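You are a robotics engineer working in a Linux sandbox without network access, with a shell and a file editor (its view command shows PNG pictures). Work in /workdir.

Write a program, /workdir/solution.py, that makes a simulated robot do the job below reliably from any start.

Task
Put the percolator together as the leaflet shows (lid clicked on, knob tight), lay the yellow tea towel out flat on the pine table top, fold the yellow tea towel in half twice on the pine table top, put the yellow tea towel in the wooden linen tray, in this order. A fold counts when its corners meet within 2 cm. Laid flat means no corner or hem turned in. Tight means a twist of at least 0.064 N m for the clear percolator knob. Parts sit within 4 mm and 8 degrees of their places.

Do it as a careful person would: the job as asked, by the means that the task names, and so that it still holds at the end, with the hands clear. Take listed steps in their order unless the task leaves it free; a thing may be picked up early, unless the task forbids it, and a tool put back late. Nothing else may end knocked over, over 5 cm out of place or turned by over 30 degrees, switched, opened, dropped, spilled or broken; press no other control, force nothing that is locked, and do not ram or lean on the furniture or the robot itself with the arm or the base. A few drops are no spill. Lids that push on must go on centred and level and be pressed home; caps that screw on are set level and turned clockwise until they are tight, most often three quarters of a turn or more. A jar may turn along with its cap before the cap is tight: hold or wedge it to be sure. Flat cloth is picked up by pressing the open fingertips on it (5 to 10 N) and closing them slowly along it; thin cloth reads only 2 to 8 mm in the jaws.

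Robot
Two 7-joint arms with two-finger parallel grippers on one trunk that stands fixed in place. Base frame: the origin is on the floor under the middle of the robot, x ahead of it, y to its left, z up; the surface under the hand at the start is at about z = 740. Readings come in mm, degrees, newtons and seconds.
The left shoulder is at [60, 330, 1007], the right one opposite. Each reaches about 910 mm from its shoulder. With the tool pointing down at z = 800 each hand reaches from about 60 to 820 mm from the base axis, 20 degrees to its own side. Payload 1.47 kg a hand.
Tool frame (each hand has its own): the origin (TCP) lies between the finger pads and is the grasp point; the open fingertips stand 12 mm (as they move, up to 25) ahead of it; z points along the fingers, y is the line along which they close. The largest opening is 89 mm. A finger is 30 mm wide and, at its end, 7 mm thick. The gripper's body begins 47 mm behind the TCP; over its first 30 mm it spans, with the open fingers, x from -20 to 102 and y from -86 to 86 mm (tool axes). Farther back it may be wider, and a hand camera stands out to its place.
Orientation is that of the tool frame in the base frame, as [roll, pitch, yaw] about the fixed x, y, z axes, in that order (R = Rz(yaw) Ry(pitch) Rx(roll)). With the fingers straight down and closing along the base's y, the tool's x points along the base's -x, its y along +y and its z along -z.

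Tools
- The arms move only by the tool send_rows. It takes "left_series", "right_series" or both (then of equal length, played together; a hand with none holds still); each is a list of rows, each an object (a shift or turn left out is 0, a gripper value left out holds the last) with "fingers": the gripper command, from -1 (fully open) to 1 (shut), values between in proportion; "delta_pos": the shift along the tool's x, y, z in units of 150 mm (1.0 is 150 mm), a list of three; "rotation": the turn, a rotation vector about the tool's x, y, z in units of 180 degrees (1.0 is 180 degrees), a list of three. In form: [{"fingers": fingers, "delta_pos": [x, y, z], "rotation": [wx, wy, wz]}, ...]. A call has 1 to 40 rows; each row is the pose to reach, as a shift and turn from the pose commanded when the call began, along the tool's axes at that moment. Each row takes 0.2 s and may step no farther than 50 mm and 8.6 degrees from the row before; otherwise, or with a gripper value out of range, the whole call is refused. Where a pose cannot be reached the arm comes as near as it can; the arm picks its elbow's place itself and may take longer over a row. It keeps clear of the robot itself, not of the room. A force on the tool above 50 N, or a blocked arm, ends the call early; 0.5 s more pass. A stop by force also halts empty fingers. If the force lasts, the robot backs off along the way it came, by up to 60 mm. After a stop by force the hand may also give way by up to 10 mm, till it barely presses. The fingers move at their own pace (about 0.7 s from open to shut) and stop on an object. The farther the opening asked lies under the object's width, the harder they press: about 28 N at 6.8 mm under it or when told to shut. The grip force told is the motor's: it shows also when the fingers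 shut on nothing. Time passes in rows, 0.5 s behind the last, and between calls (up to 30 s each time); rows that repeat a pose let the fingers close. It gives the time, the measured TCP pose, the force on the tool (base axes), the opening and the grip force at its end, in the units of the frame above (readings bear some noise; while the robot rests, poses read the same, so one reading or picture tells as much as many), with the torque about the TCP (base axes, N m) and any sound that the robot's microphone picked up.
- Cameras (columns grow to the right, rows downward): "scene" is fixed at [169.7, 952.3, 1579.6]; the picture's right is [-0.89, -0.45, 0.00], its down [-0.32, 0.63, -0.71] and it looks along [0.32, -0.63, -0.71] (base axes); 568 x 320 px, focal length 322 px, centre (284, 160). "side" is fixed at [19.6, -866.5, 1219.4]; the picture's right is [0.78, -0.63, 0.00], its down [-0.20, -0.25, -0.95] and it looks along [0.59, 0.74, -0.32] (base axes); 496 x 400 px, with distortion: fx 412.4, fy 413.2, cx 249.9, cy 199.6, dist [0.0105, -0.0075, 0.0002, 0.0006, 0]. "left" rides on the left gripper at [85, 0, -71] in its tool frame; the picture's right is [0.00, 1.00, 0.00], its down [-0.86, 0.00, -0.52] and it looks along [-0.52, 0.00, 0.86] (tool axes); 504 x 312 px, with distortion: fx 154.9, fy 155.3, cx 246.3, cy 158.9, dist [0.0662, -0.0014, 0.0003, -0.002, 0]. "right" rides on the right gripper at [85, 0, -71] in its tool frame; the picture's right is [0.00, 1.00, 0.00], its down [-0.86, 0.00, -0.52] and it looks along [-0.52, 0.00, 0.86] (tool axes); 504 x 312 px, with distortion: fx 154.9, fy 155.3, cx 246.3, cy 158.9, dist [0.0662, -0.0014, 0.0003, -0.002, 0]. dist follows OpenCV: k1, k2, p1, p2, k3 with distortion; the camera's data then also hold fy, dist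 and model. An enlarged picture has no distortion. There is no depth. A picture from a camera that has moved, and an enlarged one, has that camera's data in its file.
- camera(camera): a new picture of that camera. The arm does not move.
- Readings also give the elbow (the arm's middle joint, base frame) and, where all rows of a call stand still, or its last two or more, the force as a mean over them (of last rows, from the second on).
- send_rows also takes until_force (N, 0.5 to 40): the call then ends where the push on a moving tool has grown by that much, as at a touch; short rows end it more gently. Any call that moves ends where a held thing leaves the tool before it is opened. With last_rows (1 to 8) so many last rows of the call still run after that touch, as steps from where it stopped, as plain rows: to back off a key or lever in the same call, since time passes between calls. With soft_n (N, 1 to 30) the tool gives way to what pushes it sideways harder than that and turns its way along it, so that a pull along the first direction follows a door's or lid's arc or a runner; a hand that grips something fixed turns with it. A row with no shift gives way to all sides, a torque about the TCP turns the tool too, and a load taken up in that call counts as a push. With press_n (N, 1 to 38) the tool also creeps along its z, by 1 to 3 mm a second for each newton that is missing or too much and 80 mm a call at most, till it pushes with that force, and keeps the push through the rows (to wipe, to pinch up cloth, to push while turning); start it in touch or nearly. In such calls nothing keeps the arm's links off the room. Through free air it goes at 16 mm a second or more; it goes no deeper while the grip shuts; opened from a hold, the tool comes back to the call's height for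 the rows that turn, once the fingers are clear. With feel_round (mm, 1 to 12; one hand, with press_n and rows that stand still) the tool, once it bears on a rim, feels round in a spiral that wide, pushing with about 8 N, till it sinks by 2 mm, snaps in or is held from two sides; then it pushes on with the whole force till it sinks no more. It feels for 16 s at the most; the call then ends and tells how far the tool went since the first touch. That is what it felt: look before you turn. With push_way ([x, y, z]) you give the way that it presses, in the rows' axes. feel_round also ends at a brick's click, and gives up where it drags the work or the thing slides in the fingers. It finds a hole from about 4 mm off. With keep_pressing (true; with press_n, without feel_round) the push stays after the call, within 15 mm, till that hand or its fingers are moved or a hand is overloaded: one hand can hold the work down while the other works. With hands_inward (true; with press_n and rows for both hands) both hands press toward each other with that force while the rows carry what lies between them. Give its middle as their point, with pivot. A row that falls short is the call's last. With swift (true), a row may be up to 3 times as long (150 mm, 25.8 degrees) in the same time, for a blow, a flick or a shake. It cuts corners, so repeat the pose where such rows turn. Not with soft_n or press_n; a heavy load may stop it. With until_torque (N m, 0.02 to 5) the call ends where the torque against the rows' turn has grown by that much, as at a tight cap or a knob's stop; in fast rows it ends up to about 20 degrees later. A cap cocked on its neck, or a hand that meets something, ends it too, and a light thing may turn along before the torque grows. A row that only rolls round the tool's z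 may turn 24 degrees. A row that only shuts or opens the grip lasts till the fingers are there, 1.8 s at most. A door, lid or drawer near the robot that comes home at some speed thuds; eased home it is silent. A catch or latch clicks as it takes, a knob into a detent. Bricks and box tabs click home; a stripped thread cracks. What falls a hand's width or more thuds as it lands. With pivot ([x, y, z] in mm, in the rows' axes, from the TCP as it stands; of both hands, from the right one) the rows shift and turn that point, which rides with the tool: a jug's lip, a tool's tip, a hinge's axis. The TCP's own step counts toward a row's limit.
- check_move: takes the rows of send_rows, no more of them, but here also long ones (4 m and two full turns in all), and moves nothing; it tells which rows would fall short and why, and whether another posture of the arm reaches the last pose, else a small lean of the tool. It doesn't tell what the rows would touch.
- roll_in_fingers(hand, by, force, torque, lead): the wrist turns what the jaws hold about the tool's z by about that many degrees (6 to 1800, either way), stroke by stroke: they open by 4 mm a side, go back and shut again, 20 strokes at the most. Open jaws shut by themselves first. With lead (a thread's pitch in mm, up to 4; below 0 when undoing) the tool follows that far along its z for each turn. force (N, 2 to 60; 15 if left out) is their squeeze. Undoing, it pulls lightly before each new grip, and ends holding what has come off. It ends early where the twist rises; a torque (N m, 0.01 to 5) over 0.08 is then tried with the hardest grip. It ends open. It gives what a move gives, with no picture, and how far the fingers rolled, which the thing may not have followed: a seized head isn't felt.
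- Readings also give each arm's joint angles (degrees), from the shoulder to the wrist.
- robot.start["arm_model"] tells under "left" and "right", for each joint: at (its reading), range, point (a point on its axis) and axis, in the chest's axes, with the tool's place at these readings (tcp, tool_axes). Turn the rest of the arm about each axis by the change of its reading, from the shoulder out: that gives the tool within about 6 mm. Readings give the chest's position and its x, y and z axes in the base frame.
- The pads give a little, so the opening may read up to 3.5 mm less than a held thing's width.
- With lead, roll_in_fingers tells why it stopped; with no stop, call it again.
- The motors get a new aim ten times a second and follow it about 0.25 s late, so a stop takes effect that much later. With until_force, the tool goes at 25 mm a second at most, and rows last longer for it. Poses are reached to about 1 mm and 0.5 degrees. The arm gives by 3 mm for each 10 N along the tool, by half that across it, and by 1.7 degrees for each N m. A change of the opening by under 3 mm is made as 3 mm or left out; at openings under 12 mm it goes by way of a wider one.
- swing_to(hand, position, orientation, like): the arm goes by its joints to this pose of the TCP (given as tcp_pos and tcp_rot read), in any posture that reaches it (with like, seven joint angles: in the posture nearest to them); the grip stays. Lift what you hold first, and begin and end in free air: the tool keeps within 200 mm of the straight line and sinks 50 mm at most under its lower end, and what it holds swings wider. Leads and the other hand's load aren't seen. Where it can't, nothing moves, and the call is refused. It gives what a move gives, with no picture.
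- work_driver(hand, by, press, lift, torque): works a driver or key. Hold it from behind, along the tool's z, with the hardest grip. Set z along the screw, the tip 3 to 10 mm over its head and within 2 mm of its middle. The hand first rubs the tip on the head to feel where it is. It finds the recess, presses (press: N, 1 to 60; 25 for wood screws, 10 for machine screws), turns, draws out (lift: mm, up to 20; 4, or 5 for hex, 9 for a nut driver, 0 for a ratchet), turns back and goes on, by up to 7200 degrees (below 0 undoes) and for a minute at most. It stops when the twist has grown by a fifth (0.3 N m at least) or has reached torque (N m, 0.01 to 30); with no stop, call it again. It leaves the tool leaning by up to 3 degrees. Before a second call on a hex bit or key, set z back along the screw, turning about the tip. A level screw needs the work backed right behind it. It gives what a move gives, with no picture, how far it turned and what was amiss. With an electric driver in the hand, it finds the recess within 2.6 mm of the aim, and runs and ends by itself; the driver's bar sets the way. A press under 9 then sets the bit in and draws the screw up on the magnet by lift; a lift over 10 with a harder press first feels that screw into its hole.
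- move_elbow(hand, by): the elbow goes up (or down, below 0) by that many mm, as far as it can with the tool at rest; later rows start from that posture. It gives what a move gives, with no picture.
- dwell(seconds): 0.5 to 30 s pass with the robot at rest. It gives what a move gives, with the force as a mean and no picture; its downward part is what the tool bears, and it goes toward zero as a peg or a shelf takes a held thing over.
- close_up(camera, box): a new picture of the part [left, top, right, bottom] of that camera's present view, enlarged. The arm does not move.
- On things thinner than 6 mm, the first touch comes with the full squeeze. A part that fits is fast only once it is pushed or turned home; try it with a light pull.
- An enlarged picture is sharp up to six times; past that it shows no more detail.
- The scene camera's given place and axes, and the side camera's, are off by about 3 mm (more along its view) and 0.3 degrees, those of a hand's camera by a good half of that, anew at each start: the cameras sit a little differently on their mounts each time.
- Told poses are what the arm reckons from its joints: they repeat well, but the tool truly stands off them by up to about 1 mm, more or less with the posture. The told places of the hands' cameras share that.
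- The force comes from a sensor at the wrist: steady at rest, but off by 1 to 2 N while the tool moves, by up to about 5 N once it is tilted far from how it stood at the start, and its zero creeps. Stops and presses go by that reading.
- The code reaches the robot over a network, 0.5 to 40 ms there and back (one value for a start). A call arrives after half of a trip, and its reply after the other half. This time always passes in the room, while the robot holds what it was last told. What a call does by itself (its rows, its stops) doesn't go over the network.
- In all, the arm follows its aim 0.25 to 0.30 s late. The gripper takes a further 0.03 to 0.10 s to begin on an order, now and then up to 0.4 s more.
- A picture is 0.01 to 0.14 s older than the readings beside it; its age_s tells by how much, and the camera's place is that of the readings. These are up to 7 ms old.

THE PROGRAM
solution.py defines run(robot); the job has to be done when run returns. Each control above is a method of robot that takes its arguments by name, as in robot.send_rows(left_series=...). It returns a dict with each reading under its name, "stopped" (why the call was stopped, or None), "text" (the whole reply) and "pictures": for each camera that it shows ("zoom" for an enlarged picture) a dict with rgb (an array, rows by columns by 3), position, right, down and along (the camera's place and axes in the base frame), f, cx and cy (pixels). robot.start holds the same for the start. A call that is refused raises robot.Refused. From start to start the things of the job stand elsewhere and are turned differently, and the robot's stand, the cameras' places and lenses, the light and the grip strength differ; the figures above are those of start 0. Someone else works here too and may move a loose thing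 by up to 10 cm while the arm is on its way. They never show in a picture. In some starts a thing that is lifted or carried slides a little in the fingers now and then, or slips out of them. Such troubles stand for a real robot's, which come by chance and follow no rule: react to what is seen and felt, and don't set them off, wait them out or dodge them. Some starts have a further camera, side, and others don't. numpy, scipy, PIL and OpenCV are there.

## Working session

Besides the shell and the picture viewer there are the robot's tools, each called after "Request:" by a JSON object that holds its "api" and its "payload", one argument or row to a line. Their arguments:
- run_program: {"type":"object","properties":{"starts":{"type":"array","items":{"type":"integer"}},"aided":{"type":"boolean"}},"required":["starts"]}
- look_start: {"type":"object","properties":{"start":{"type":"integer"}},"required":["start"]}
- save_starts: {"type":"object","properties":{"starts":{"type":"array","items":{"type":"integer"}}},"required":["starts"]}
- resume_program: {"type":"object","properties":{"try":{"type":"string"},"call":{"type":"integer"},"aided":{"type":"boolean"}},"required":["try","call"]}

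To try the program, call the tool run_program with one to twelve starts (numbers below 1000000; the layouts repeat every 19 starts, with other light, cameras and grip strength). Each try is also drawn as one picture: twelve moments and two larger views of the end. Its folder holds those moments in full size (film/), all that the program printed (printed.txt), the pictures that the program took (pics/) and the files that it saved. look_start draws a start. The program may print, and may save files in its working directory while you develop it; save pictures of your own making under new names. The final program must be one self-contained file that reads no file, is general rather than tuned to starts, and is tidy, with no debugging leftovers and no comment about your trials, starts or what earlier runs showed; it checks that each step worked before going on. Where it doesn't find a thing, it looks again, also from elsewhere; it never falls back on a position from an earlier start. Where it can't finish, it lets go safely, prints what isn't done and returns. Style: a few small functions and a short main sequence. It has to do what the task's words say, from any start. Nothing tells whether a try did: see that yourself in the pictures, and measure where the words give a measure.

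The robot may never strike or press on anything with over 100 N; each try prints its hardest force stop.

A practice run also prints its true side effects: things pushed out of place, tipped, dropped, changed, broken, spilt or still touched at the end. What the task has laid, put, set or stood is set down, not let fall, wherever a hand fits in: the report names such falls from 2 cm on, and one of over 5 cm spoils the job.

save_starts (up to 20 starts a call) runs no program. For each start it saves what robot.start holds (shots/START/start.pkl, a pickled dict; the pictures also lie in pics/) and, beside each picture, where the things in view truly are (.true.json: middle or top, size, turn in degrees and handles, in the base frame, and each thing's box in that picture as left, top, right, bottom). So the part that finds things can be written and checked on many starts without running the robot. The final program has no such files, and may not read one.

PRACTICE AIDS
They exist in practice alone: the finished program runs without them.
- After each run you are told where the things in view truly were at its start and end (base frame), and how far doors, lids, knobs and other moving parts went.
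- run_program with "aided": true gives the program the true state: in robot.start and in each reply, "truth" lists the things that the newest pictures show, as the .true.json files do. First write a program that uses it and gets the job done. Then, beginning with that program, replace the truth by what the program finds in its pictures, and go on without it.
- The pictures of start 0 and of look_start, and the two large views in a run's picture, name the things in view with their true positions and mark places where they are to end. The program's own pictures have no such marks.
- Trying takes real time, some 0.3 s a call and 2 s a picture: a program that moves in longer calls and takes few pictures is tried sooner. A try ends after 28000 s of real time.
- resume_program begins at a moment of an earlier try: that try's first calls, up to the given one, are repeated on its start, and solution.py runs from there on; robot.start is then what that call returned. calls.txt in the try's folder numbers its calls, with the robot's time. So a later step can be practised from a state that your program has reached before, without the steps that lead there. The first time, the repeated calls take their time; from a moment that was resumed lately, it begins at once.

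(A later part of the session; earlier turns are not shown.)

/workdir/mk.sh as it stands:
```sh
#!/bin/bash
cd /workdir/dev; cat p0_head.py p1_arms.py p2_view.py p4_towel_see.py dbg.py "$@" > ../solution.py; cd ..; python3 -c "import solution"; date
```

View /workdir/m0.png

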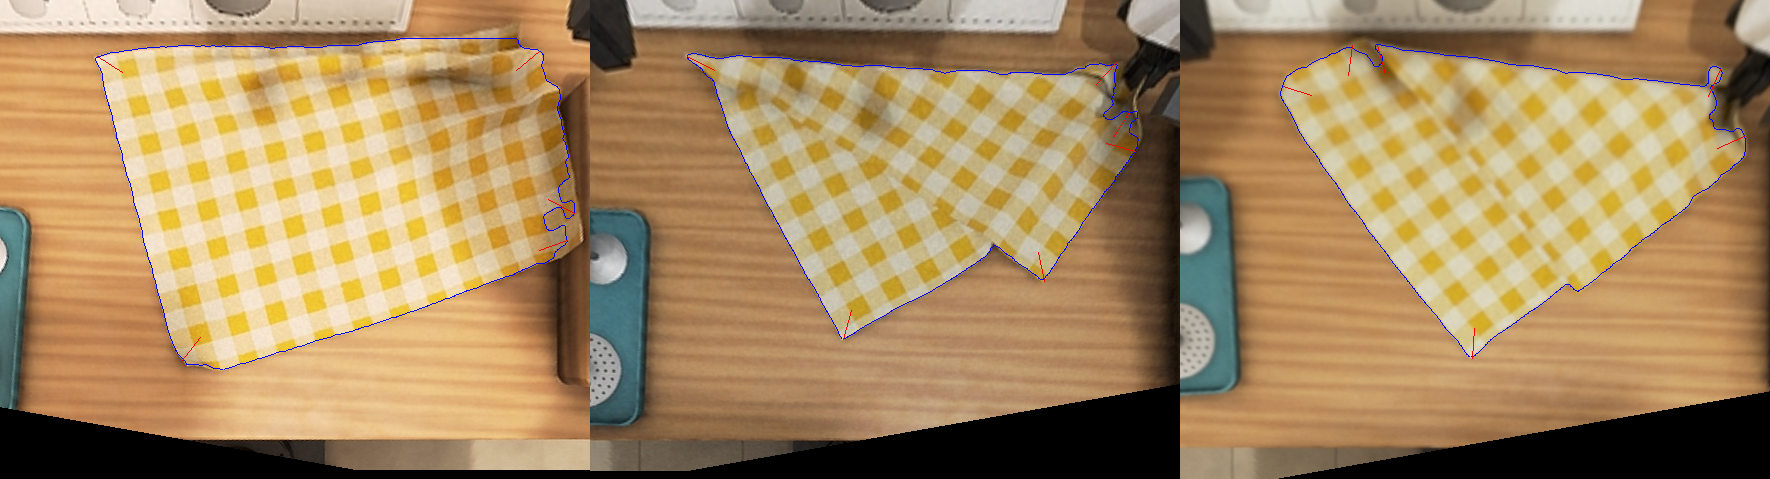

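```bash
cd /workdir && ls -la dev runs && cat dev/mk.sh dev/p0_head.py dev/p1_arms.py dev/p2_view.py
```

```text
dev:
total 72
drwxr-xr-x 2 agent agent 4096 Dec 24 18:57 .
drwxr-xr-x 7 agent agent 4096 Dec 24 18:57 ..
-rw-r--r-- 1 agent agent 1409 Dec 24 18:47 dbg.py
-rw-r--r-- 1 agent agent 1090 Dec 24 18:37 e1.py
-rw-r--r-- 1 agent agent 1126 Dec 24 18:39 e2.py
-rw-r--r-- 1 agent agent 2984 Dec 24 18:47 e3.py
-rw-r--r-- 1 agent agent   80 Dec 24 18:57 e4.py
-rw-r--r-- 1 agent agent 1232 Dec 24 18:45 kin.py
-rw-r--r-- 1 agent agent 3324 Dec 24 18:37 lib0.py
-rw-r--r-- 1 agent agent  665 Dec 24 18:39 mont.py
-rw-r--r-- 1 agent agent  987 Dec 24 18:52 off.py
-rw-r--r-- 1 agent agent  742 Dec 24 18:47 p0_head.py
-rw-r--r-- 1 agent agent 5330 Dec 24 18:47 p1_arms.py
-rw-r--r-- 1 agent agent 3979 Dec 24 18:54 p2_view.py
-rw-r--r-- 1 agent agent 3456 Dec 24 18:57 p4_towel_see.py
-rw-r--r-- 1 agent agent 7443 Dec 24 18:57 tw.py

runs:
total 84
drwxr-xr-x 21 agent agent 4096 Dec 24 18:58 .
drwxr-xr-x  7 agent agent 4096 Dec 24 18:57 ..
drwxr-xr-x  4 agent agent 4096 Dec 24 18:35 002_start2
drwxr-xr-x  4 agent agent 4096 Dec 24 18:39 003_start0
drwxr-xr-x  4 agent agent 4096 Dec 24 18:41 004_start0
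drwxr-xr-x  4 agent agent 4096 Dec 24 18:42 004_start4
drwxr-xr-x  4 agent agent 4096 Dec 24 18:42 004_start8
drwxr-xr-x  4 agent agent 4096 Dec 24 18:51 005_start0
drwxr-xr-x  4 agent agent 4096 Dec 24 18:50 005_start10
drwxr-xr-x  4 agent agent 4096 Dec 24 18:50 005_start12
drwxr-xr-x  4 agent agent 4096 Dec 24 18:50 005_start4
drwxr-xr-x  4 agent agent 4096 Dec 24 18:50 005_start5
drwxr-xr-x  4 agent agent 4096 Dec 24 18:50 005_start7
drwxr-xr-x  4 agent agent 4096 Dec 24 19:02 006_start0
drwxr-xr-x  4 agent agent 4096 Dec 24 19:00 006_start1
drwxr-xr-x  4 agent agent 4096 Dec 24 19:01 006_start14
drwxr-xr-x  4 agent agent 4096 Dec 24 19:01 006_start2
drwxr-xr-x  4 agent agent 4096 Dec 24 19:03 006_start4
drwxr-xr-x  4 agent agent 4096 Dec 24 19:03 006_start5
drwxr-xr-x  4 agent agent 4096 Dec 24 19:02 006_start7
drwxr-xr-x  4 agent agent 4096 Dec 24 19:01 006_start8
"""Assemble the percolator, then spread, fold and put away the tea towel."""
import cv2
import numpy as np
from scipy import ndimage
from scipy.optimize import least_squares
from scipy.spatial.transform import Rotation

HANDS = ("left", "right")
SIDE = {"left": 1.0, "right": -1.0}
OPEN = 89.0


class Failed(Exception):
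    """A step could not be done."""


def unit(v):
    v = np.asarray(v, float)
    return v / np.linalg.norm(v)


def norm(v):
    return float(np.linalg.norm(v))


def heading(v):
    return float(np.degrees(np.arctan2(v[1], v[0])))


def toward(angle):
    return np.array([np.cos(np.radians(angle)), np.sin(np.radians(angle))])


def wrap(angle, period=360.0):
    return (angle + period / 2) % period - period / 2


# ---------------------------------------------------------------- moving the arms

def pose(xy, z, yaw, lean=(0.0, 0.0)):
    """A hand pose: place, turn about the vertical, and the way the fingers lean (degrees).

    At yaw 0 the fingers close along y and the camera is on the robot's side."""
    return np.array([xy[0], xy[1], z, yaw, lean[0], lean[1]], float)


def axes_of(p):
    lean = Rotation.from_rotvec([p[5], -p[4], 0.0], degrees=True)
    return (lean * Rotation.from_euler("z", p[3], degrees=True)).as_matrix() @ np.diag([-1.0, 1.0, -1.0])


def raised(p, dz):
    return p + [0, 0, dz, 0, 0, 0]


class Arms:
    """The robot's controls, with poses in the base frame."""

    def __init__(self, robot):
        self.robot = robot
        self.now = robot.start if "left_tcp_pos" in robot.start else robot.dwell(seconds=0.5)
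        self.shoulder = {h: np.array(self.now["chest position"][:2]) + [60.0, 330.0 * SIDE[h]] for h in HANDS}

    def axes(self, hand):
        return Rotation.from_euler("xyz", self.now[hand + "_tcp_rot"], degrees=True).as_matrix()

    def place(self, hand):
        return np.array(self.now[hand + "_tcp_pos"], float)

    def gap(self, hand):
        return self.now[hand + "_finger_gap"]

    def force(self, hand):
        return np.array(self.now[hand + "_contact_force"], float)

    def wrist(self, hand, xy, yaw):
        """The last joint's angle that this yaw takes with the elbow up."""
        return SIDE[hand] * (yaw - heading(np.asarray(xy[:2]) - self.shoulder[hand])) - 180.0

    def pose(self, hand):
        axes, place = self.axes(hand), self.place(hand)
        flat = axes[:2, 2]
        lean = flat / max(norm(flat), 1e-9) * np.degrees(np.arctan2(norm(flat), -axes[2, 2]))
        yaw = heading((axes @ axes_of(pose(place, 0, 0)).T)[:, 0] if norm(lean) < 1e-6 else
                      Rotation.from_rotvec([-lean[1], lean[0], 0], degrees=True).apply(-axes[:, 0]))
        turns = round((self.now[hand + "_joint angles"][6] - self.wrist(hand, place, yaw)) / 360.0)
        return pose(place, place[2], yaw + SIDE[hand] * 360.0 * turns, lean)

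    def easy_yaw(self, hand, xy, yaw, period=360.0, wrist=0.0):
        """The yaw, give or take whole periods, that leaves the last joint nearest to `wrist`."""
        return yaw - SIDE[hand] * period * round((self.wrist(hand, xy, yaw) - wrist) / period)

    def rows(self, hand, poses, gaps):
        place, axes = self.place(hand), self.axes(hand)
        rows = []
        for p, gap in zip(poses, gaps):
            row = {"delta_pos": (axes.T @ (p[:3] - place) / 150.0).tolist(),
                   "rotation": (Rotation.from_matrix(axes.T @ axes_of(p)).as_rotvec() / np.pi).tolist()}
            if gap is not None:
                row["fingers"] = float(np.clip(1.0 - 2.0 * gap / OPEN, -1.0, 1.0))
            rows.append(row)
        return rows

    def trace(self, ways, speed):
        """Cut each hand's way points into rows that the hands play together."""
        last = {h: self.pose(h) for h in ways}
        out = {h: [] for h in ways}
        for goals in zip(*ways.values()):
            steps = [g - last[h] for h, g in zip(ways, goals)]
            count = max(max(norm(s[:3]) / (0.2 * speed), (abs(s[3]) + norm(s[4:])) / 8.0 if norm(s[4:]) > 1.5
                            or norm(s[:3]) > 3 else abs(s[3]) / 8.0) for s in steps)
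            count = max(1, int(np.ceil(count)))
            for h, s in zip(ways, steps):
                out[h] += [last[h] + s * k / count for k in range(1, count + 1)]
                last[h] = last[h] + s
        return out

    def move(self, ways, speed=220.0, gap=None, **options):
        """Take one or both hands through their way points; returns why it stopped, or None."""
        ways = {h: np.atleast_2d(w) for h, w in ways.items()}
        poses = self.trace(ways, speed)
        total = len(next(iter(poses.values())))
        size = int(np.ceil(total / np.ceil(total / 40)))
        for first in range(0, total, size):
            part = {h + "_series": self.rows(h, p[first:first + size], [gap] * size) for h, p in poses.items()}
            self.now = self.robot.send_rows(**part, **options)
            if self.now["stopped"]:
                break
        return self.now["stopped"]

    def fingers(self, hands, gaps, **options):
        rows = [{"fingers": float(np.clip(1.0 - 2.0 * g / OPEN, -1.0, 1.0))} for g in np.atleast_1d(gaps)]
        self.now = self.robot.send_rows(**{h + "_series": rows for h in hands}, **options)

    def swing(self, hand, goal):
        """Go by the joints, and arrive with the elbow up."""
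        reach = heading(goal[:2] - self.shoulder[hand]) * -SIDE[hand]
        like = [reach, 5.0, 0.0, 105.0, 0.0, 75.0, float(np.clip(self.wrist(hand, goal, goal[3]), -170, 170))]
        turn = Rotation.from_matrix(axes_of(goal)).as_euler("xyz", degrees=True)
        self.now = self.robot.swing_to(hand=hand, position=goal[:3].tolist(), orientation=turn.tolist(), like=like)

    def wait(self, seconds):
        self.now = self.robot.dwell(seconds=seconds)

    def picture(self, camera):
        return View(self.robot.camera(camera=camera)["pictures"][camera])

    def enlarge(self, camera, box):
        return View(self.robot.close_up(camera=camera, box=[int(round(b)) for b in box])["pictures"]["zoom"])


# ---------------------------------------------------------------- pictures

class View:
    """A picture with its camera."""

    def __init__(self, picture):
        self.rgb = picture["rgb"]
        self.eye = np.array(picture["position"], float)
        self.axes = np.array([picture["right"], picture["down"], picture["along"]], float)
        self.focal = np.array([picture["f"], picture.get("fy", picture["f"])], float)
        self.centre = np.array([picture["cx"], picture["cy"]], float)
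        self.dist = np.array(picture.get("dist", np.zeros(5)), float)
        self.size = np.array(self.rgb.shape[1::-1])

    def project(self, points):
        local = (np.asarray(points, float) - self.eye) @ self.axes.T
        depth = np.maximum(local[..., 2], 1e-3)
        x, y = local[..., 0] / depth, local[..., 1] / depth
        k1, k2, p1, p2, _ = self.dist
        r2 = np.minimum(x * x + y * y, 9.0)
        gain = 1 + k1 * r2 + k2 * r2 * r2
        bent = np.stack([x * gain + 2 * p1 * x * y + p2 * (r2 + 2 * x * x),
                         y * gain + p1 * (r2 + 2 * y * y) + 2 * p2 * x * y], -1)
        return bent * self.focal + self.centre - 0.5

    def rays(self, pixels):
        flat = (np.asarray(pixels, float).reshape(-1, 1, 2) + 0.5 - self.centre) / self.focal
        flat = cv2.undistortPoints(flat, np.eye(3), self.dist).reshape(-1, 2)
        return np.c_[flat, np.ones(len(flat))] @ self.axes

    def on_level(self, pixels, z):
        rays = self.rays(pixels)
        return self.eye + rays * ((z - self.eye[2]) / rays[:, 2:])

    def box_round(self, points):
        """The part of the picture that holds these points."""
        pixels = self.project(points).reshape(-1, 2)
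        return np.r_[np.maximum(pixels.min(0), 0), np.minimum(pixels.max(0), self.size)]


def tints(rgb, blur=0.8):
    """Redness, yellowness and brightness, as logarithms: a change of light only shifts them."""
    light = np.log(cv2.GaussianBlur(rgb.astype(np.float32), (0, 0), blur) + 4.0)
    return light[..., 0] - light[..., 1], light[..., 1] - light[..., 2], light[..., 1]


def disc(radius):
    size = 2 * int(round(radius)) + 1
    return cv2.getStructuringElement(cv2.MORPH_ELLIPSE, (size, size))


def morph(mask, how, radius):
    return cv2.morphologyEx(mask.astype(np.uint8), how, disc(radius)) > 0


def largest(mask, weight=None):
    labels, count = ndimage.label(mask)
    if not count:
        return mask
    return labels == 1 + np.argmax(ndimage.sum(mask if weight is None else weight, labels, range(1, count + 1)))


class Plan:
    """What some views show of a level, drawn from above; rows run along x, columns along y."""

    def __init__(self, views, low, high, z, cell=1.0):
        self.low, self.cell = np.array(low, float), cell
        self.xy = np.stack(np.meshgrid(*[np.arange(a, b, cell) for a, b in zip(low, high)], indexing="ij"), -1)
        points = np.dstack([self.xy, np.full(self.xy.shape[:2], z)])
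        self.rgb = np.zeros(self.xy.shape[:2] + (3,), np.uint8)
        self.seen = np.zeros(self.xy.shape[:2], bool)
        for view in views:
            pixels = view.project(points).astype(np.float32)
            inside = ((pixels >= 0) & (pixels <= view.size - 1)).all(-1)
            self.rgb[inside] = cv2.remap(view.rgb, pixels, None, cv2.INTER_LINEAR)[inside]
            self.seen |= inside

    def outline(self, mask):
        """The mask's border, anticlockwise, a point for each millimetre."""
        loops, _ = cv2.findContours(mask.astype(np.uint8), cv2.RETR_EXTERNAL, cv2.CHAIN_APPROX_NONE)
        loop = max(loops, key=len)[:, 0, ::-1] * self.cell + self.low
        loop = ndimage.gaussian_filter1d(loop, 1.5, axis=0, mode="wrap")
        if cv2.contourArea(loop.astype(np.float32), oriented=True) < 0:
            loop = loop[::-1]
        run = np.r_[0, np.cumsum(np.linalg.norm(np.diff(loop, axis=0), axis=1))]
        return np.stack([np.interp(np.arange(0, run[-1]), run, c) for c in loop.T], -1)

cat: dev/mk.sh: No such file or directory
```

```bash
cd /workdir/dev && cat p4_towel_see.py dbg.py tw.py e4.py off.py mont.py
```

```text
# ---------------------------------------------------------------- seeing the towel

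def local_mean(values, where, reach):
    """The mean of the values round each cell, over the marked cells alone."""
    where = where.astype(np.float32)
    total, weight = 1e-6 * np.median(values[where > 0]), 1e-6
    for width, share in ((reach, 1.0), (3 * reach, 0.01)):
        total = total + share * cv2.GaussianBlur(values * where, (0, 0), width)
        weight = weight + share * cv2.GaussianBlur(where, (0, 0), width)
    return total / weight


def towel_mask(plan, allowed):
    """Where the plan shows the towel.

    Its yellow and its white squares are plain to tell; the pale ones between are told from
    the wood by the squares and the wood next to them, so that shadows do no harm."""
    red, yellow, bright = tints(plan.rgb)
    usable = plan.seen & allowed
    woody = usable & (red > 0.12) & (yellow > 0.2) & (yellow < 0.8)
    if woody.sum() < 500:
        return np.zeros_like(usable)
    red0, yellow0, bright0 = (np.median(c[woody]) for c in (red, yellow, bright))
    gold = usable & (yellow > yellow0 + 0.33) & (red < red0 + 0.2) & (bright > bright0 - 0.8)
    gold = morph(gold, cv2.MORPH_OPEN, 2 / plan.cell)
    if not gold.any():
        return gold
    near = ndimage.distance_transform_edt(~gold) * plan.cell < 36
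    white = near & usable & (yellow < yellow0 - 0.18) & (red > -0.2) & (bright > local_mean(bright, gold, 12) - 0.1)
    core = morph(gold | morph(white, cv2.MORPH_OPEN, 2 / plan.cell), cv2.MORPH_CLOSE, 12 / plan.cell)
    like_wood = np.abs(yellow - yellow0) < 0.18
    pale = morph(core & like_wood, cv2.MORPH_ERODE, 2 / plan.cell)
    if not pale.any():
        return largest(core)
    tone = red - 0.3 * bright
    pale_tone = local_mean(tone, pale, 9 / plan.cell)
    band = usable & morph(core, cv2.MORPH_DILATE, 23 / plan.cell) & (red > -0.2)
    mask = morph(core, cv2.MORPH_DILATE, 8 / plan.cell)
    for _ in range(3):
        wood = woody & like_wood & (bright > bright0 - 0.7) & ~morph(mask, cv2.MORPH_DILATE, 4 / plan.cell)
        middle = (pale_tone + np.maximum(local_mean(tone, wood, 9 / plan.cell), pale_tone + 0.1)) / 2
        mask = gold | white | band & (tone < middle)
        mask = ndimage.binary_fill_holes(morph(mask, cv2.MORPH_CLOSE, 3 / plan.cell))
        mask = largest(morph(mask, cv2.MORPH_OPEN, 2 / plan.cell), gold)
    return mask


def tips_of(outline, arm=32):
    """The outline's pointed places, as (point, direction into the cloth, angle)."""
    back, ahead = np.roll(outline, arm, 0) - outline, np.roll(outline, -arm, 0) - outline
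    angle = (np.degrees(np.arctan2(back[:, 1], back[:, 0]) - np.arctan2(ahead[:, 1], ahead[:, 0]))) % 360
    tips = []
    for i in np.flatnonzero((angle == ndimage.minimum_filter1d(angle, arm + 1, mode="wrap")) & (angle < 140)):
        sides = [outline[(i + way * np.arange(7, arm + 12)) % len(outline)] for way in (1, -1)]
        ways = [unit(s[len(s) // 2:].mean(0) - s[:len(s) // 2].mean(0)) for s in sides]
        point, opening = outline[i], (heading(ways[1]) - heading(ways[0])) % 360
        if 50 < opening < 130:
            run = np.linalg.solve(np.c_[ways[0], -ways[1]], sides[1].mean(0) - sides[0].mean(0))
            meeting = sides[0].mean(0) + run[0] * ways[0]
            point = meeting if norm(meeting - point) < 9 else point
        tips.append((point, toward(heading(ways[0]) + opening / 2), opening))
    return tips


import time as _time, pickle as _pickle
np.set_printoptions(precision=1, suppress=True, linewidth=200)
_T0 = _time.time()
def log(*a):
    with open('log.txt', 'a') as f: print(f'[{_time.time()-_T0:5.0f}]', *a, file=f)
def say(arms, tag, *hands):
    n = arms.now
    for h in hands or HANDS:
        log(tag, 't', n['t'], h[0], arms.pose(h), 'F', arms.force(h), 'gap', arms.gap(h), n[h + '_gripper_force'], 'q', np.array(n[h + '_joint angles']).round(0).astype(int), (n['stopped'] or '')[:90], *[f'{k[:25]}: {str(v)[:110]}' for k, v in n.items() if ('reach' in k and k.startswith(h)) or 'sound' in k or 'hear' in k])
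_TRUTH = {}
def truth(robot, *cams):
    for c in cams:
        r = robot.camera(camera=c)
        for t in r.get('truth', []): _TRUTH[t['name']] = t
    return _TRUTH
def corners(robot, cam='scene'):
    _TRUTH.pop('yellow tea towel', None)
    for c in (cam, 'side', 'right', 'left'):
        t = truth(robot, c).get('yellow tea towel')
        if t: break
    log('towel', np.array(t['own_corners']).astype(int).tolist(), 'open', t['lies_open'], 'top', t['top_z'])
    return np.array(t['own_corners'])
def cube(c, r):
    return np.array(c, float) + np.array([[i, j, k] for i in (-1, 1) for j in (-1, 1) for k in (-1, 1)]) * r
def snap(arms, cam, c, r):
    try:
        v = arms.picture(cam); return arms.enlarge(cam, v.box_round(cube(c, r)))
    except Exception as e: log('snap', e)

TABLE = 740.0
LONG, SHORT = 420.0, 336.0
_N = [0]
def draw(plan, outline, tips, tag):
    im = plan.rgb.copy()
    q = np.clip(((outline - plan.low) / plan.cell).round().astype(int), 0, np.array(im.shape[:2]) - 1); im[q[:, 0], q[:, 1]] = (0, 0, 255)
    for p, d, a in tips:
        u, v = [tuple(int(k) for k in ((w - plan.low) / plan.cell)[::-1]) for w in (p, p + 30 * d)]
        cv2.line(im, u, v, (255, 0, 0), 1)
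    _N[0] += 1
    cv2.imwrite(f'p{_N[0]:02d}_{tag}.png', im[::-1, ::-1, ::-1])
def fingertip(gap):
    return 25.0 - 13.0 * ((gap - 10.0) / 79.0) ** 2
class Zone: pass
def outward(a, h, xy, angle):
    return unit(np.asarray(xy[:2]) - a.shoulder[h]) * angle
def park(a, h):
    a.move({h: pose((330, 400 * SIDE[h]), 1080, 45 * SIDE[h])}, gap=OPEN)
def look(a, h, z, centre=None, half=None, height=1090, tag='look'):
    centre = z.mid if centre is None else np.array(centre)
    half = z.half + 35 if half is None else np.array(half)
    xy = centre - [(height - 670) * 0.3 - 85, 0]
    yaw = a.easy_yaw(h, xy, 10 * SIDE[h], wrist=-120)
    a.move({h: [raised(a.pose(h), max(0, 900 - a.place(h)[2])), pose(xy, height, yaw)]}, gap=OPEN)
    v = a.picture(h); log('corners', np.array(truth_now(a, h)).astype(int).tolist())
    box = np.array([[centre[0] + i * half[0], centre[1] + j * half[1], TABLE] for i in (-1, 1) for j in (-1, 1)])
    plan = Plan([v, a.enlarge(h, v.box_round(box))], centre - half, centre + half, TABLE + 1)
    mask = towel_mask(plan, (plan.xy[..., 0] < z.high[0] - 3) & (plan.xy[..., 0] > z.low[0] + 3))
    outline = plan.outline(mask); tips = tips_of(outline); draw(plan, outline, tips, tag)
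    log(tag, 'area', round(mask.sum() / LONG / SHORT, 3), [(p.round().astype(int).tolist(), int(heading(d)), int(o)) for p, d, o in tips])
    return outline, tips
def truth_now(a, cam):
    for t in _LAST[0].get('truth', []):
        if t['name'] == 'yellow tea towel': return t['own_corners'] + [[t['lies_open'] * 100, t['top_z'], 0]]
    return []
_LAST = [{}]
def _picture(self, camera):
    _LAST[0] = self.robot.camera(camera=camera); return View(_LAST[0]['pictures'][camera])
Arms.picture = _picture
def pinch(a, spots, gap=50):
    """spots: hand -> (xy, yaw)"""
    touch = TABLE + fingertip(gap)
    a.move({h: [pose(xy, max(touch + 90, min(a.place(h)[2], 900)), yaw), pose(xy, touch + 20, yaw)] for h, (xy, yaw) in spots.items()}, gap=gap)
    a.move({h: pose(xy, touch + 3, yaw) for h, (xy, yaw) in spots.items()}, speed=60, until_force=7); say(a, 'touch', *spots)
    a.fingers(spots, [gap, gap, gap, 0, 0], press_n=7); say(a, 'shut', *spots)
    a.move({h: raised(a.pose(h), 25) for h in spots}, speed=60, gap=0); say(a, 'lift', *spots)
def release(a, hands, gap=45):
    a.fingers(hands, gap)
    a.move({h: raised(a.pose(h), 110) for h in hands}, speed=120)
def trail(a, z, end):
    h = 'right'; x = z.mid[0]; top = (x, z.mid[1] + 170)
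    yaw = a.easy_yaw(h, top, -45, wrist=-90)
    here = a.pose(h)
    a.move({h: [raised(here, 200), pose(top, 1310, yaw, outward(a, h, top, 55))]}); a.wait(1.0); say(a, 'hang', h); corners(a.robot)
    snap(a, 'side', (*top, 1030), 230)
    a.move({h: [pose((x, z.mid[1] + y), zz, yaw, outward(a, h, (x, z.mid[1] + y), l)) for y, zz, l in end]}, speed=130); say(a, 'trailed', h)
def stretch(a, z, most, height, yaws):
    def both(w): return {h: pose((z.mid[0] - 20, z.mid[1] + SIDE[h] * w / 2), height, yaws[h]) for h in HANDS}
    a.move({h: [raised(a.pose(h), max(0, 900 - a.place(h)[2])), both(270)[h]] for h in HANDS}, speed=160); say(a, 'up')
    stop = a.move(both(most), speed=25, until_force=2.5); say(a, 'taut'); corners(a.robot)
    snap(a, 'side', (z.mid[0], z.mid[1], height - 150), 260)
    return norm(a.place('left') - a.place('right'))
def lay(a, z, width, yaws, path):
    a.move({h: [pose((z.low[0] + x, z.mid[1] + SIDE[h] * width / 2), TABLE + zz, yaws[h]) for x, zz in path] for h in HANDS}, speed=130); say(a, 'laid')
def clear_table(a, robot):
    T = {t['name']: t for t in robot.start['truth']}
    a.swing('left', pose((380, 330), 1080, 45)); a.swing('right', pose((380, -330), 1080, -45))
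    T.update(truth(robot, 'right', 'left'))
    a.move({'right': pose((430, -50), 1100, -20)}); T.update(truth(robot, 'right'))
    y0 = T['pine table top']['top'][1]; x0 = T['pine table top']['top'][0] - 405
    D = T['draining tray']; ang = np.radians(D['yaw'] + 90)
    left = D['centre'][1] - 135 * np.cos(ang) - 105 * abs(np.sin(ang))
    L = T['linen box']; c = np.array(L['top'][:2]); ang = L['yaw'] + 90
    g = c + toward(ang - 90) * 109.5
    yaw = a.easy_yaw('right', g, ang, 180, wrist=0)
    a.move({'right': [pose(g, 900, yaw), pose(g, 785, yaw)]}, gap=45); a.fingers(['right'], 0)
    g2 = np.array([x0 + 190, left - 520 - 222])
    a.move({'right': pose(g2, 786, yaw - ang)}, speed=100); release(a, ['right'])
    F = T['percolator leaflet']; c = np.array(F['centre'][:2]); foot = c[0] - 96.5; ang = F['yaw'] + 90
    if foot - 210 * abs(np.sin(np.radians(ang))) < x0 + 395:
        goal = min(foot + 40, max(x0 + 400, foot + 3))
        def at(x, zz): return {h: pose((x, c[1] + 140 * SIDE[h]), zz, 20 * SIDE[h]) for h in HANDS}
        x = foot - 140 * abs(np.sin(np.radians(ang))) - 30
        a.move(at(x, 920), gap=0); a.move(at(x, 772)); a.move(at(goal - 13, 772), speed=50); say(a, 'pushed'); a.move(at(goal - 30, 920))
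        foot = goal; log(F, truth(robot, 'right')['percolator leaflet'])
    z = Zone(); z.low = np.array([x0, left - 520]); z.high = np.array([min(foot - 210 * abs(np.sin(np.radians(ang))) * (foot == c[0] - 96.5), x0 + 420), left]); z.mid = (z.low + z.high) / 2; z.half = (z.high - z.low) / 2
    log('zone', z.low, z.high); park(a, 'left')
    return z
def spot(a, h, tip, depth, wrist=-60):
    xy = tip[0] + depth * tip[1]
    return xy, a.easy_yaw(h, xy, heading(tip[1]) + 90, 180, wrist=wrist)
def spread(a, z, gap=50, depth=26):
    outline, tips = look(a, 'right', z, tag='heap')
    c = outline.mean(0); far = outline[np.argmax(np.linalg.norm(outline - c, axis=1))]
    pinch(a, {'right': spot(a, 'right', (far, unit(c - far)), 55)}, 70)
    trail(a, z, [(-130, 950, 20), (-200, 800, 0)]); release(a, ['right'], 70)
    outline, tips = look(a, 'right', z, tag='first')
    tip = max(tips, key=lambda t: t[0][1])
    pinch(a, {'right': spot(a, 'right', tip, depth)}, gap)
    trail(a, z, [(-220, 1040, 20)])
    outline, tips = look(a, 'left', z, centre=z.mid + [0, 110], half=(150, 150), height=960, tag='second')
    tip = max(tips, key=lambda t: t[0][1])
    pinch(a, {'left': spot(a, 'left', tip, depth)}, gap)
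    yaws = {h: a.easy_yaw(h, z.mid, 20 * SIDE[h], wrist=-120) for h in HANDS}
    w = stretch(a, z, 540, 1060, yaws); log('diagonal', w)
    lay(a, z, w - 15, yaws, [(20, 310), (60, 250), (330, 50), (345, 32)])
    release(a, ['left'])
    outline, tips = look(a, 'left', z, centre=z.mid + [0, 30], height=1050, tag='tips')
    near = [t for t in tips if abs(wrap(heading(t[1]))) < 35 and t[0][0] < z.low[0] + 230]
    tip = max(near, key=lambda t: t[0][1])
    pinch(a, {'left': spot(a, 'left', tip, depth, wrist=-90)}, gap)
    yaws = {'left': a.pose('left')[3] - wrap(heading(tip[1])), 'right': a.pose('right')[3]}
    w = stretch(a, z, 430, 1130, yaws); log('edge', w)
    yaws['left'] += 45; yaws['right'] = -45
    lay(a, z, w - 8, yaws, [(0, 380), (10, 320), (330, 50), (355, 30)])
    release(a, HANDS); park(a, 'left')
    return look(a, 'right', z, tag='laid')
def run(robot):
    a = Arms(robot); z = clear_table(a, robot)
    spread(a, z)
import sys,json,glob,pickle,numpy as np,cv2
from PIL import Image
sys.path.insert(0,'/workdir')
def loadpic(f):
    d=json.load(open(f[:-4]+'.json')); d['rgb']=np.array(Image.open(f).convert('RGB')); return d
def ns(*parts):
    g={}
    for p in parts: exec(compile(open(f'/workdir/dev/{p}.py').read(),p,'exec'),g)
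    return g
def sheet(ims,cols,out='/workdir/m0.png',w=None):
    ims=[cv2.cvtColor(i,cv2.COLOR_GRAY2RGB) if i.ndim==2 else i for i in ims]
    if w: ims=[cv2.resize(i,(w,int(i.shape[0]*w/i.shape[1])),interpolation=cv2.INTER_AREA) for i in ims]
    H=max(i.shape[0] for i in ims);W=max(i.shape[1] for i in ims); R=(len(ims)+cols-1)//cols
    o=np.zeros((H*R,W*cols,3),np.uint8)
    for k,i in enumerate(ims): o[k//cols*H:k//cols*H+i.shape[0],k%cols*W:k%cols*W+i.shape[1]]=i
    Image.fromarray(o).save(out)
def things(s):
    T={}
    for f in glob.glob(f'/workdir/shots/{s}/pics/*.true.json'):
        for t in json.load(open(f))['things']: T[t['name']]=t
    return T
import sys,glob
from PIL import Image,ImageDraw
# usage: mont.py out cols width files...
out,cols,w=sys.argv[1],int(sys.argv[2]),int(sys.argv[3]); fs=sys.argv[4:]
ims=[]
for f in fs:
    im=Image.open(f).convert('RGB'); im=im.resize((w,int(im.height*w/im.width)),Image.LANCZOS)
    ImageDraw.Draw(im).text((3,3),f.split('/')[1][:14]+' '+f.split('/')[-1] if f.count('/')>1 else f.split('/')[-1],fill=(255,0,255)); ims.append(im)
rows=[ims[i:i+cols] for i in range(0,len(ims),cols)]
W=Image.new('RGB',(w*cols,sum(max(i.height for i in r) for r in rows))); y=0
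for r in rows:
    for k,i in enumerate(r): W.paste(i,(k*w,y))
    y+=max(i.height for i in r)
W.save(out)
```

```bash
cd /workdir && ls; cat mk.sh; python3 -c "
import json
d=json.load(open('shots/0/pics/000_right.true.json')); 
for t in d['things']: print(t)
print([k for k in d])
"; ls shots/0 shots/0/pics
```

```text
dev
m0.png
m1.png
mk.sh
pics
runs
shots
solution.py
start0
truth_all.txt
#!/bin/bash
cd /workdir/dev; cat p0_head.py p1_arms.py p2_view.py p4_towel_see.py dbg.py "$@" > ../solution.py; cd ..; python3 -c "import solution"; date
{'name': 'percolator pot', 'centre': [642.0, 453.0, 802.0], 'size': [145.0, 92.0, 125.0], 'yaw': -110.0, 'tilt': 0, 'foot_top_z': [740.0, 865.0], 'box': [410, 161, 526, 231]}
{'name': 'pump stem', 'centre': [478.0, 328.0, 808.0], 'size': [50.0, 50.0, 128.0], 'yaw': -87.0, 'tilt': 0, 'foot_top_z': [744.0, 872.0], 'box': [400, 99, 506, 141]}
{'name': 'grounds basket', 'centre': [470.0, 421.0, 764.0], 'size': [73.0, 73.0, 40.0], 'yaw': -87.0, 'tilt': 0, 'foot_top_z': [744.0, 784.0], 'box': [442, 87, 526, 131]}
{'name': 'spreader plate', 'centre': [367.0, 337.0, 750.0], 'size': [75.0, 75.0, 12.0], 'yaw': -87.0, 'tilt': 0, 'foot_top_z': [744.0, 756.0], 'box': [431, 18, 497, 75]}
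{'name': 'percolator lid', 'centre': [365.0, 462.0, 756.0], 'size': [90.0, 90.0, 25.0], 'yaw': -87.0, 'tilt': 0, 'foot_top_z': [744.0, 769.0], 'box': [512, 34, 530, 74]}
{'name': 'clear percolator knob', 'centre': [468.0, 510.0, 758.0], 'size': [41.0, 41.0, 29.0], 'yaw': -87.0, 'tilt': 0, 'foot_top_z': [744.0, 773.0], 'box': [515, 108, 525, 119]}
{'name': 'yellow tea towel', 'centre': [495.0, 66.0, 764.0], 'corners': [[411.0, -12.0, 741.0], [576.0, -43.0, 741.0], [548.0, 146.0, 759.0], [444.0, 146.0, 743.0]], 'top_z': 828.0, 'own_corners': [[411.0, -12.0, 741.0], [472.0, 118.0, 741.0], [432.0, 136.0, 741.0], [576.0, -43.0, 741.0]], 'lies_open': 0.21, 'box': [245, 76, 336, 168]}
{'name': 'pine table top', 'top': [670.0, 98.0, 740.0], 'size': [995.0, 810.0], 'yaw': 90.0}
{'name': 'linen box', 'top': [506.0, -154.0, 746.0], 'size': [213.0, 273.0], 'yaw': -92.0}
{'name': 'wooden linen tray', 'centre': [506.0, -154.0, 762.0], 'size': [225.0, 285.0, 45.0], 'yaw': -92.0, 'tilt': 0, 'foot_top_z': [740.0, 785.0], 'box': [110, 47, 247, 186]}
{'name': 'draining tray', 'centre': [415.0, 415.0, 746.0], 'size': [270.0, 210.0, 12.0], 'yaw': -87.0, 'tilt': 0, 'foot_top_z': [740.0, 752.0], 'box': [384, -3, 534, 136]}
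{'name': 'percolator leaflet', 'centre': [770.0, 98.0, 873.0], 'size': [420.0, 193.0, 265.0], 'yaw': -90.0, 'tilt': 0, 'foot_top_z': [740.0, 1005.0], 'box': [213, 182, 408, 284]}
['time_s', 'things']
shots/0:
pics
start.pkl

shots/0/pics:
000_left.json
000_left.png
000_left.true.json
000_right.json
000_right.png
000_right.true.json
000_scene.json
000_scene.png
000_scene.true.json
000_side.json
000_side.png
000_side.true.json
```

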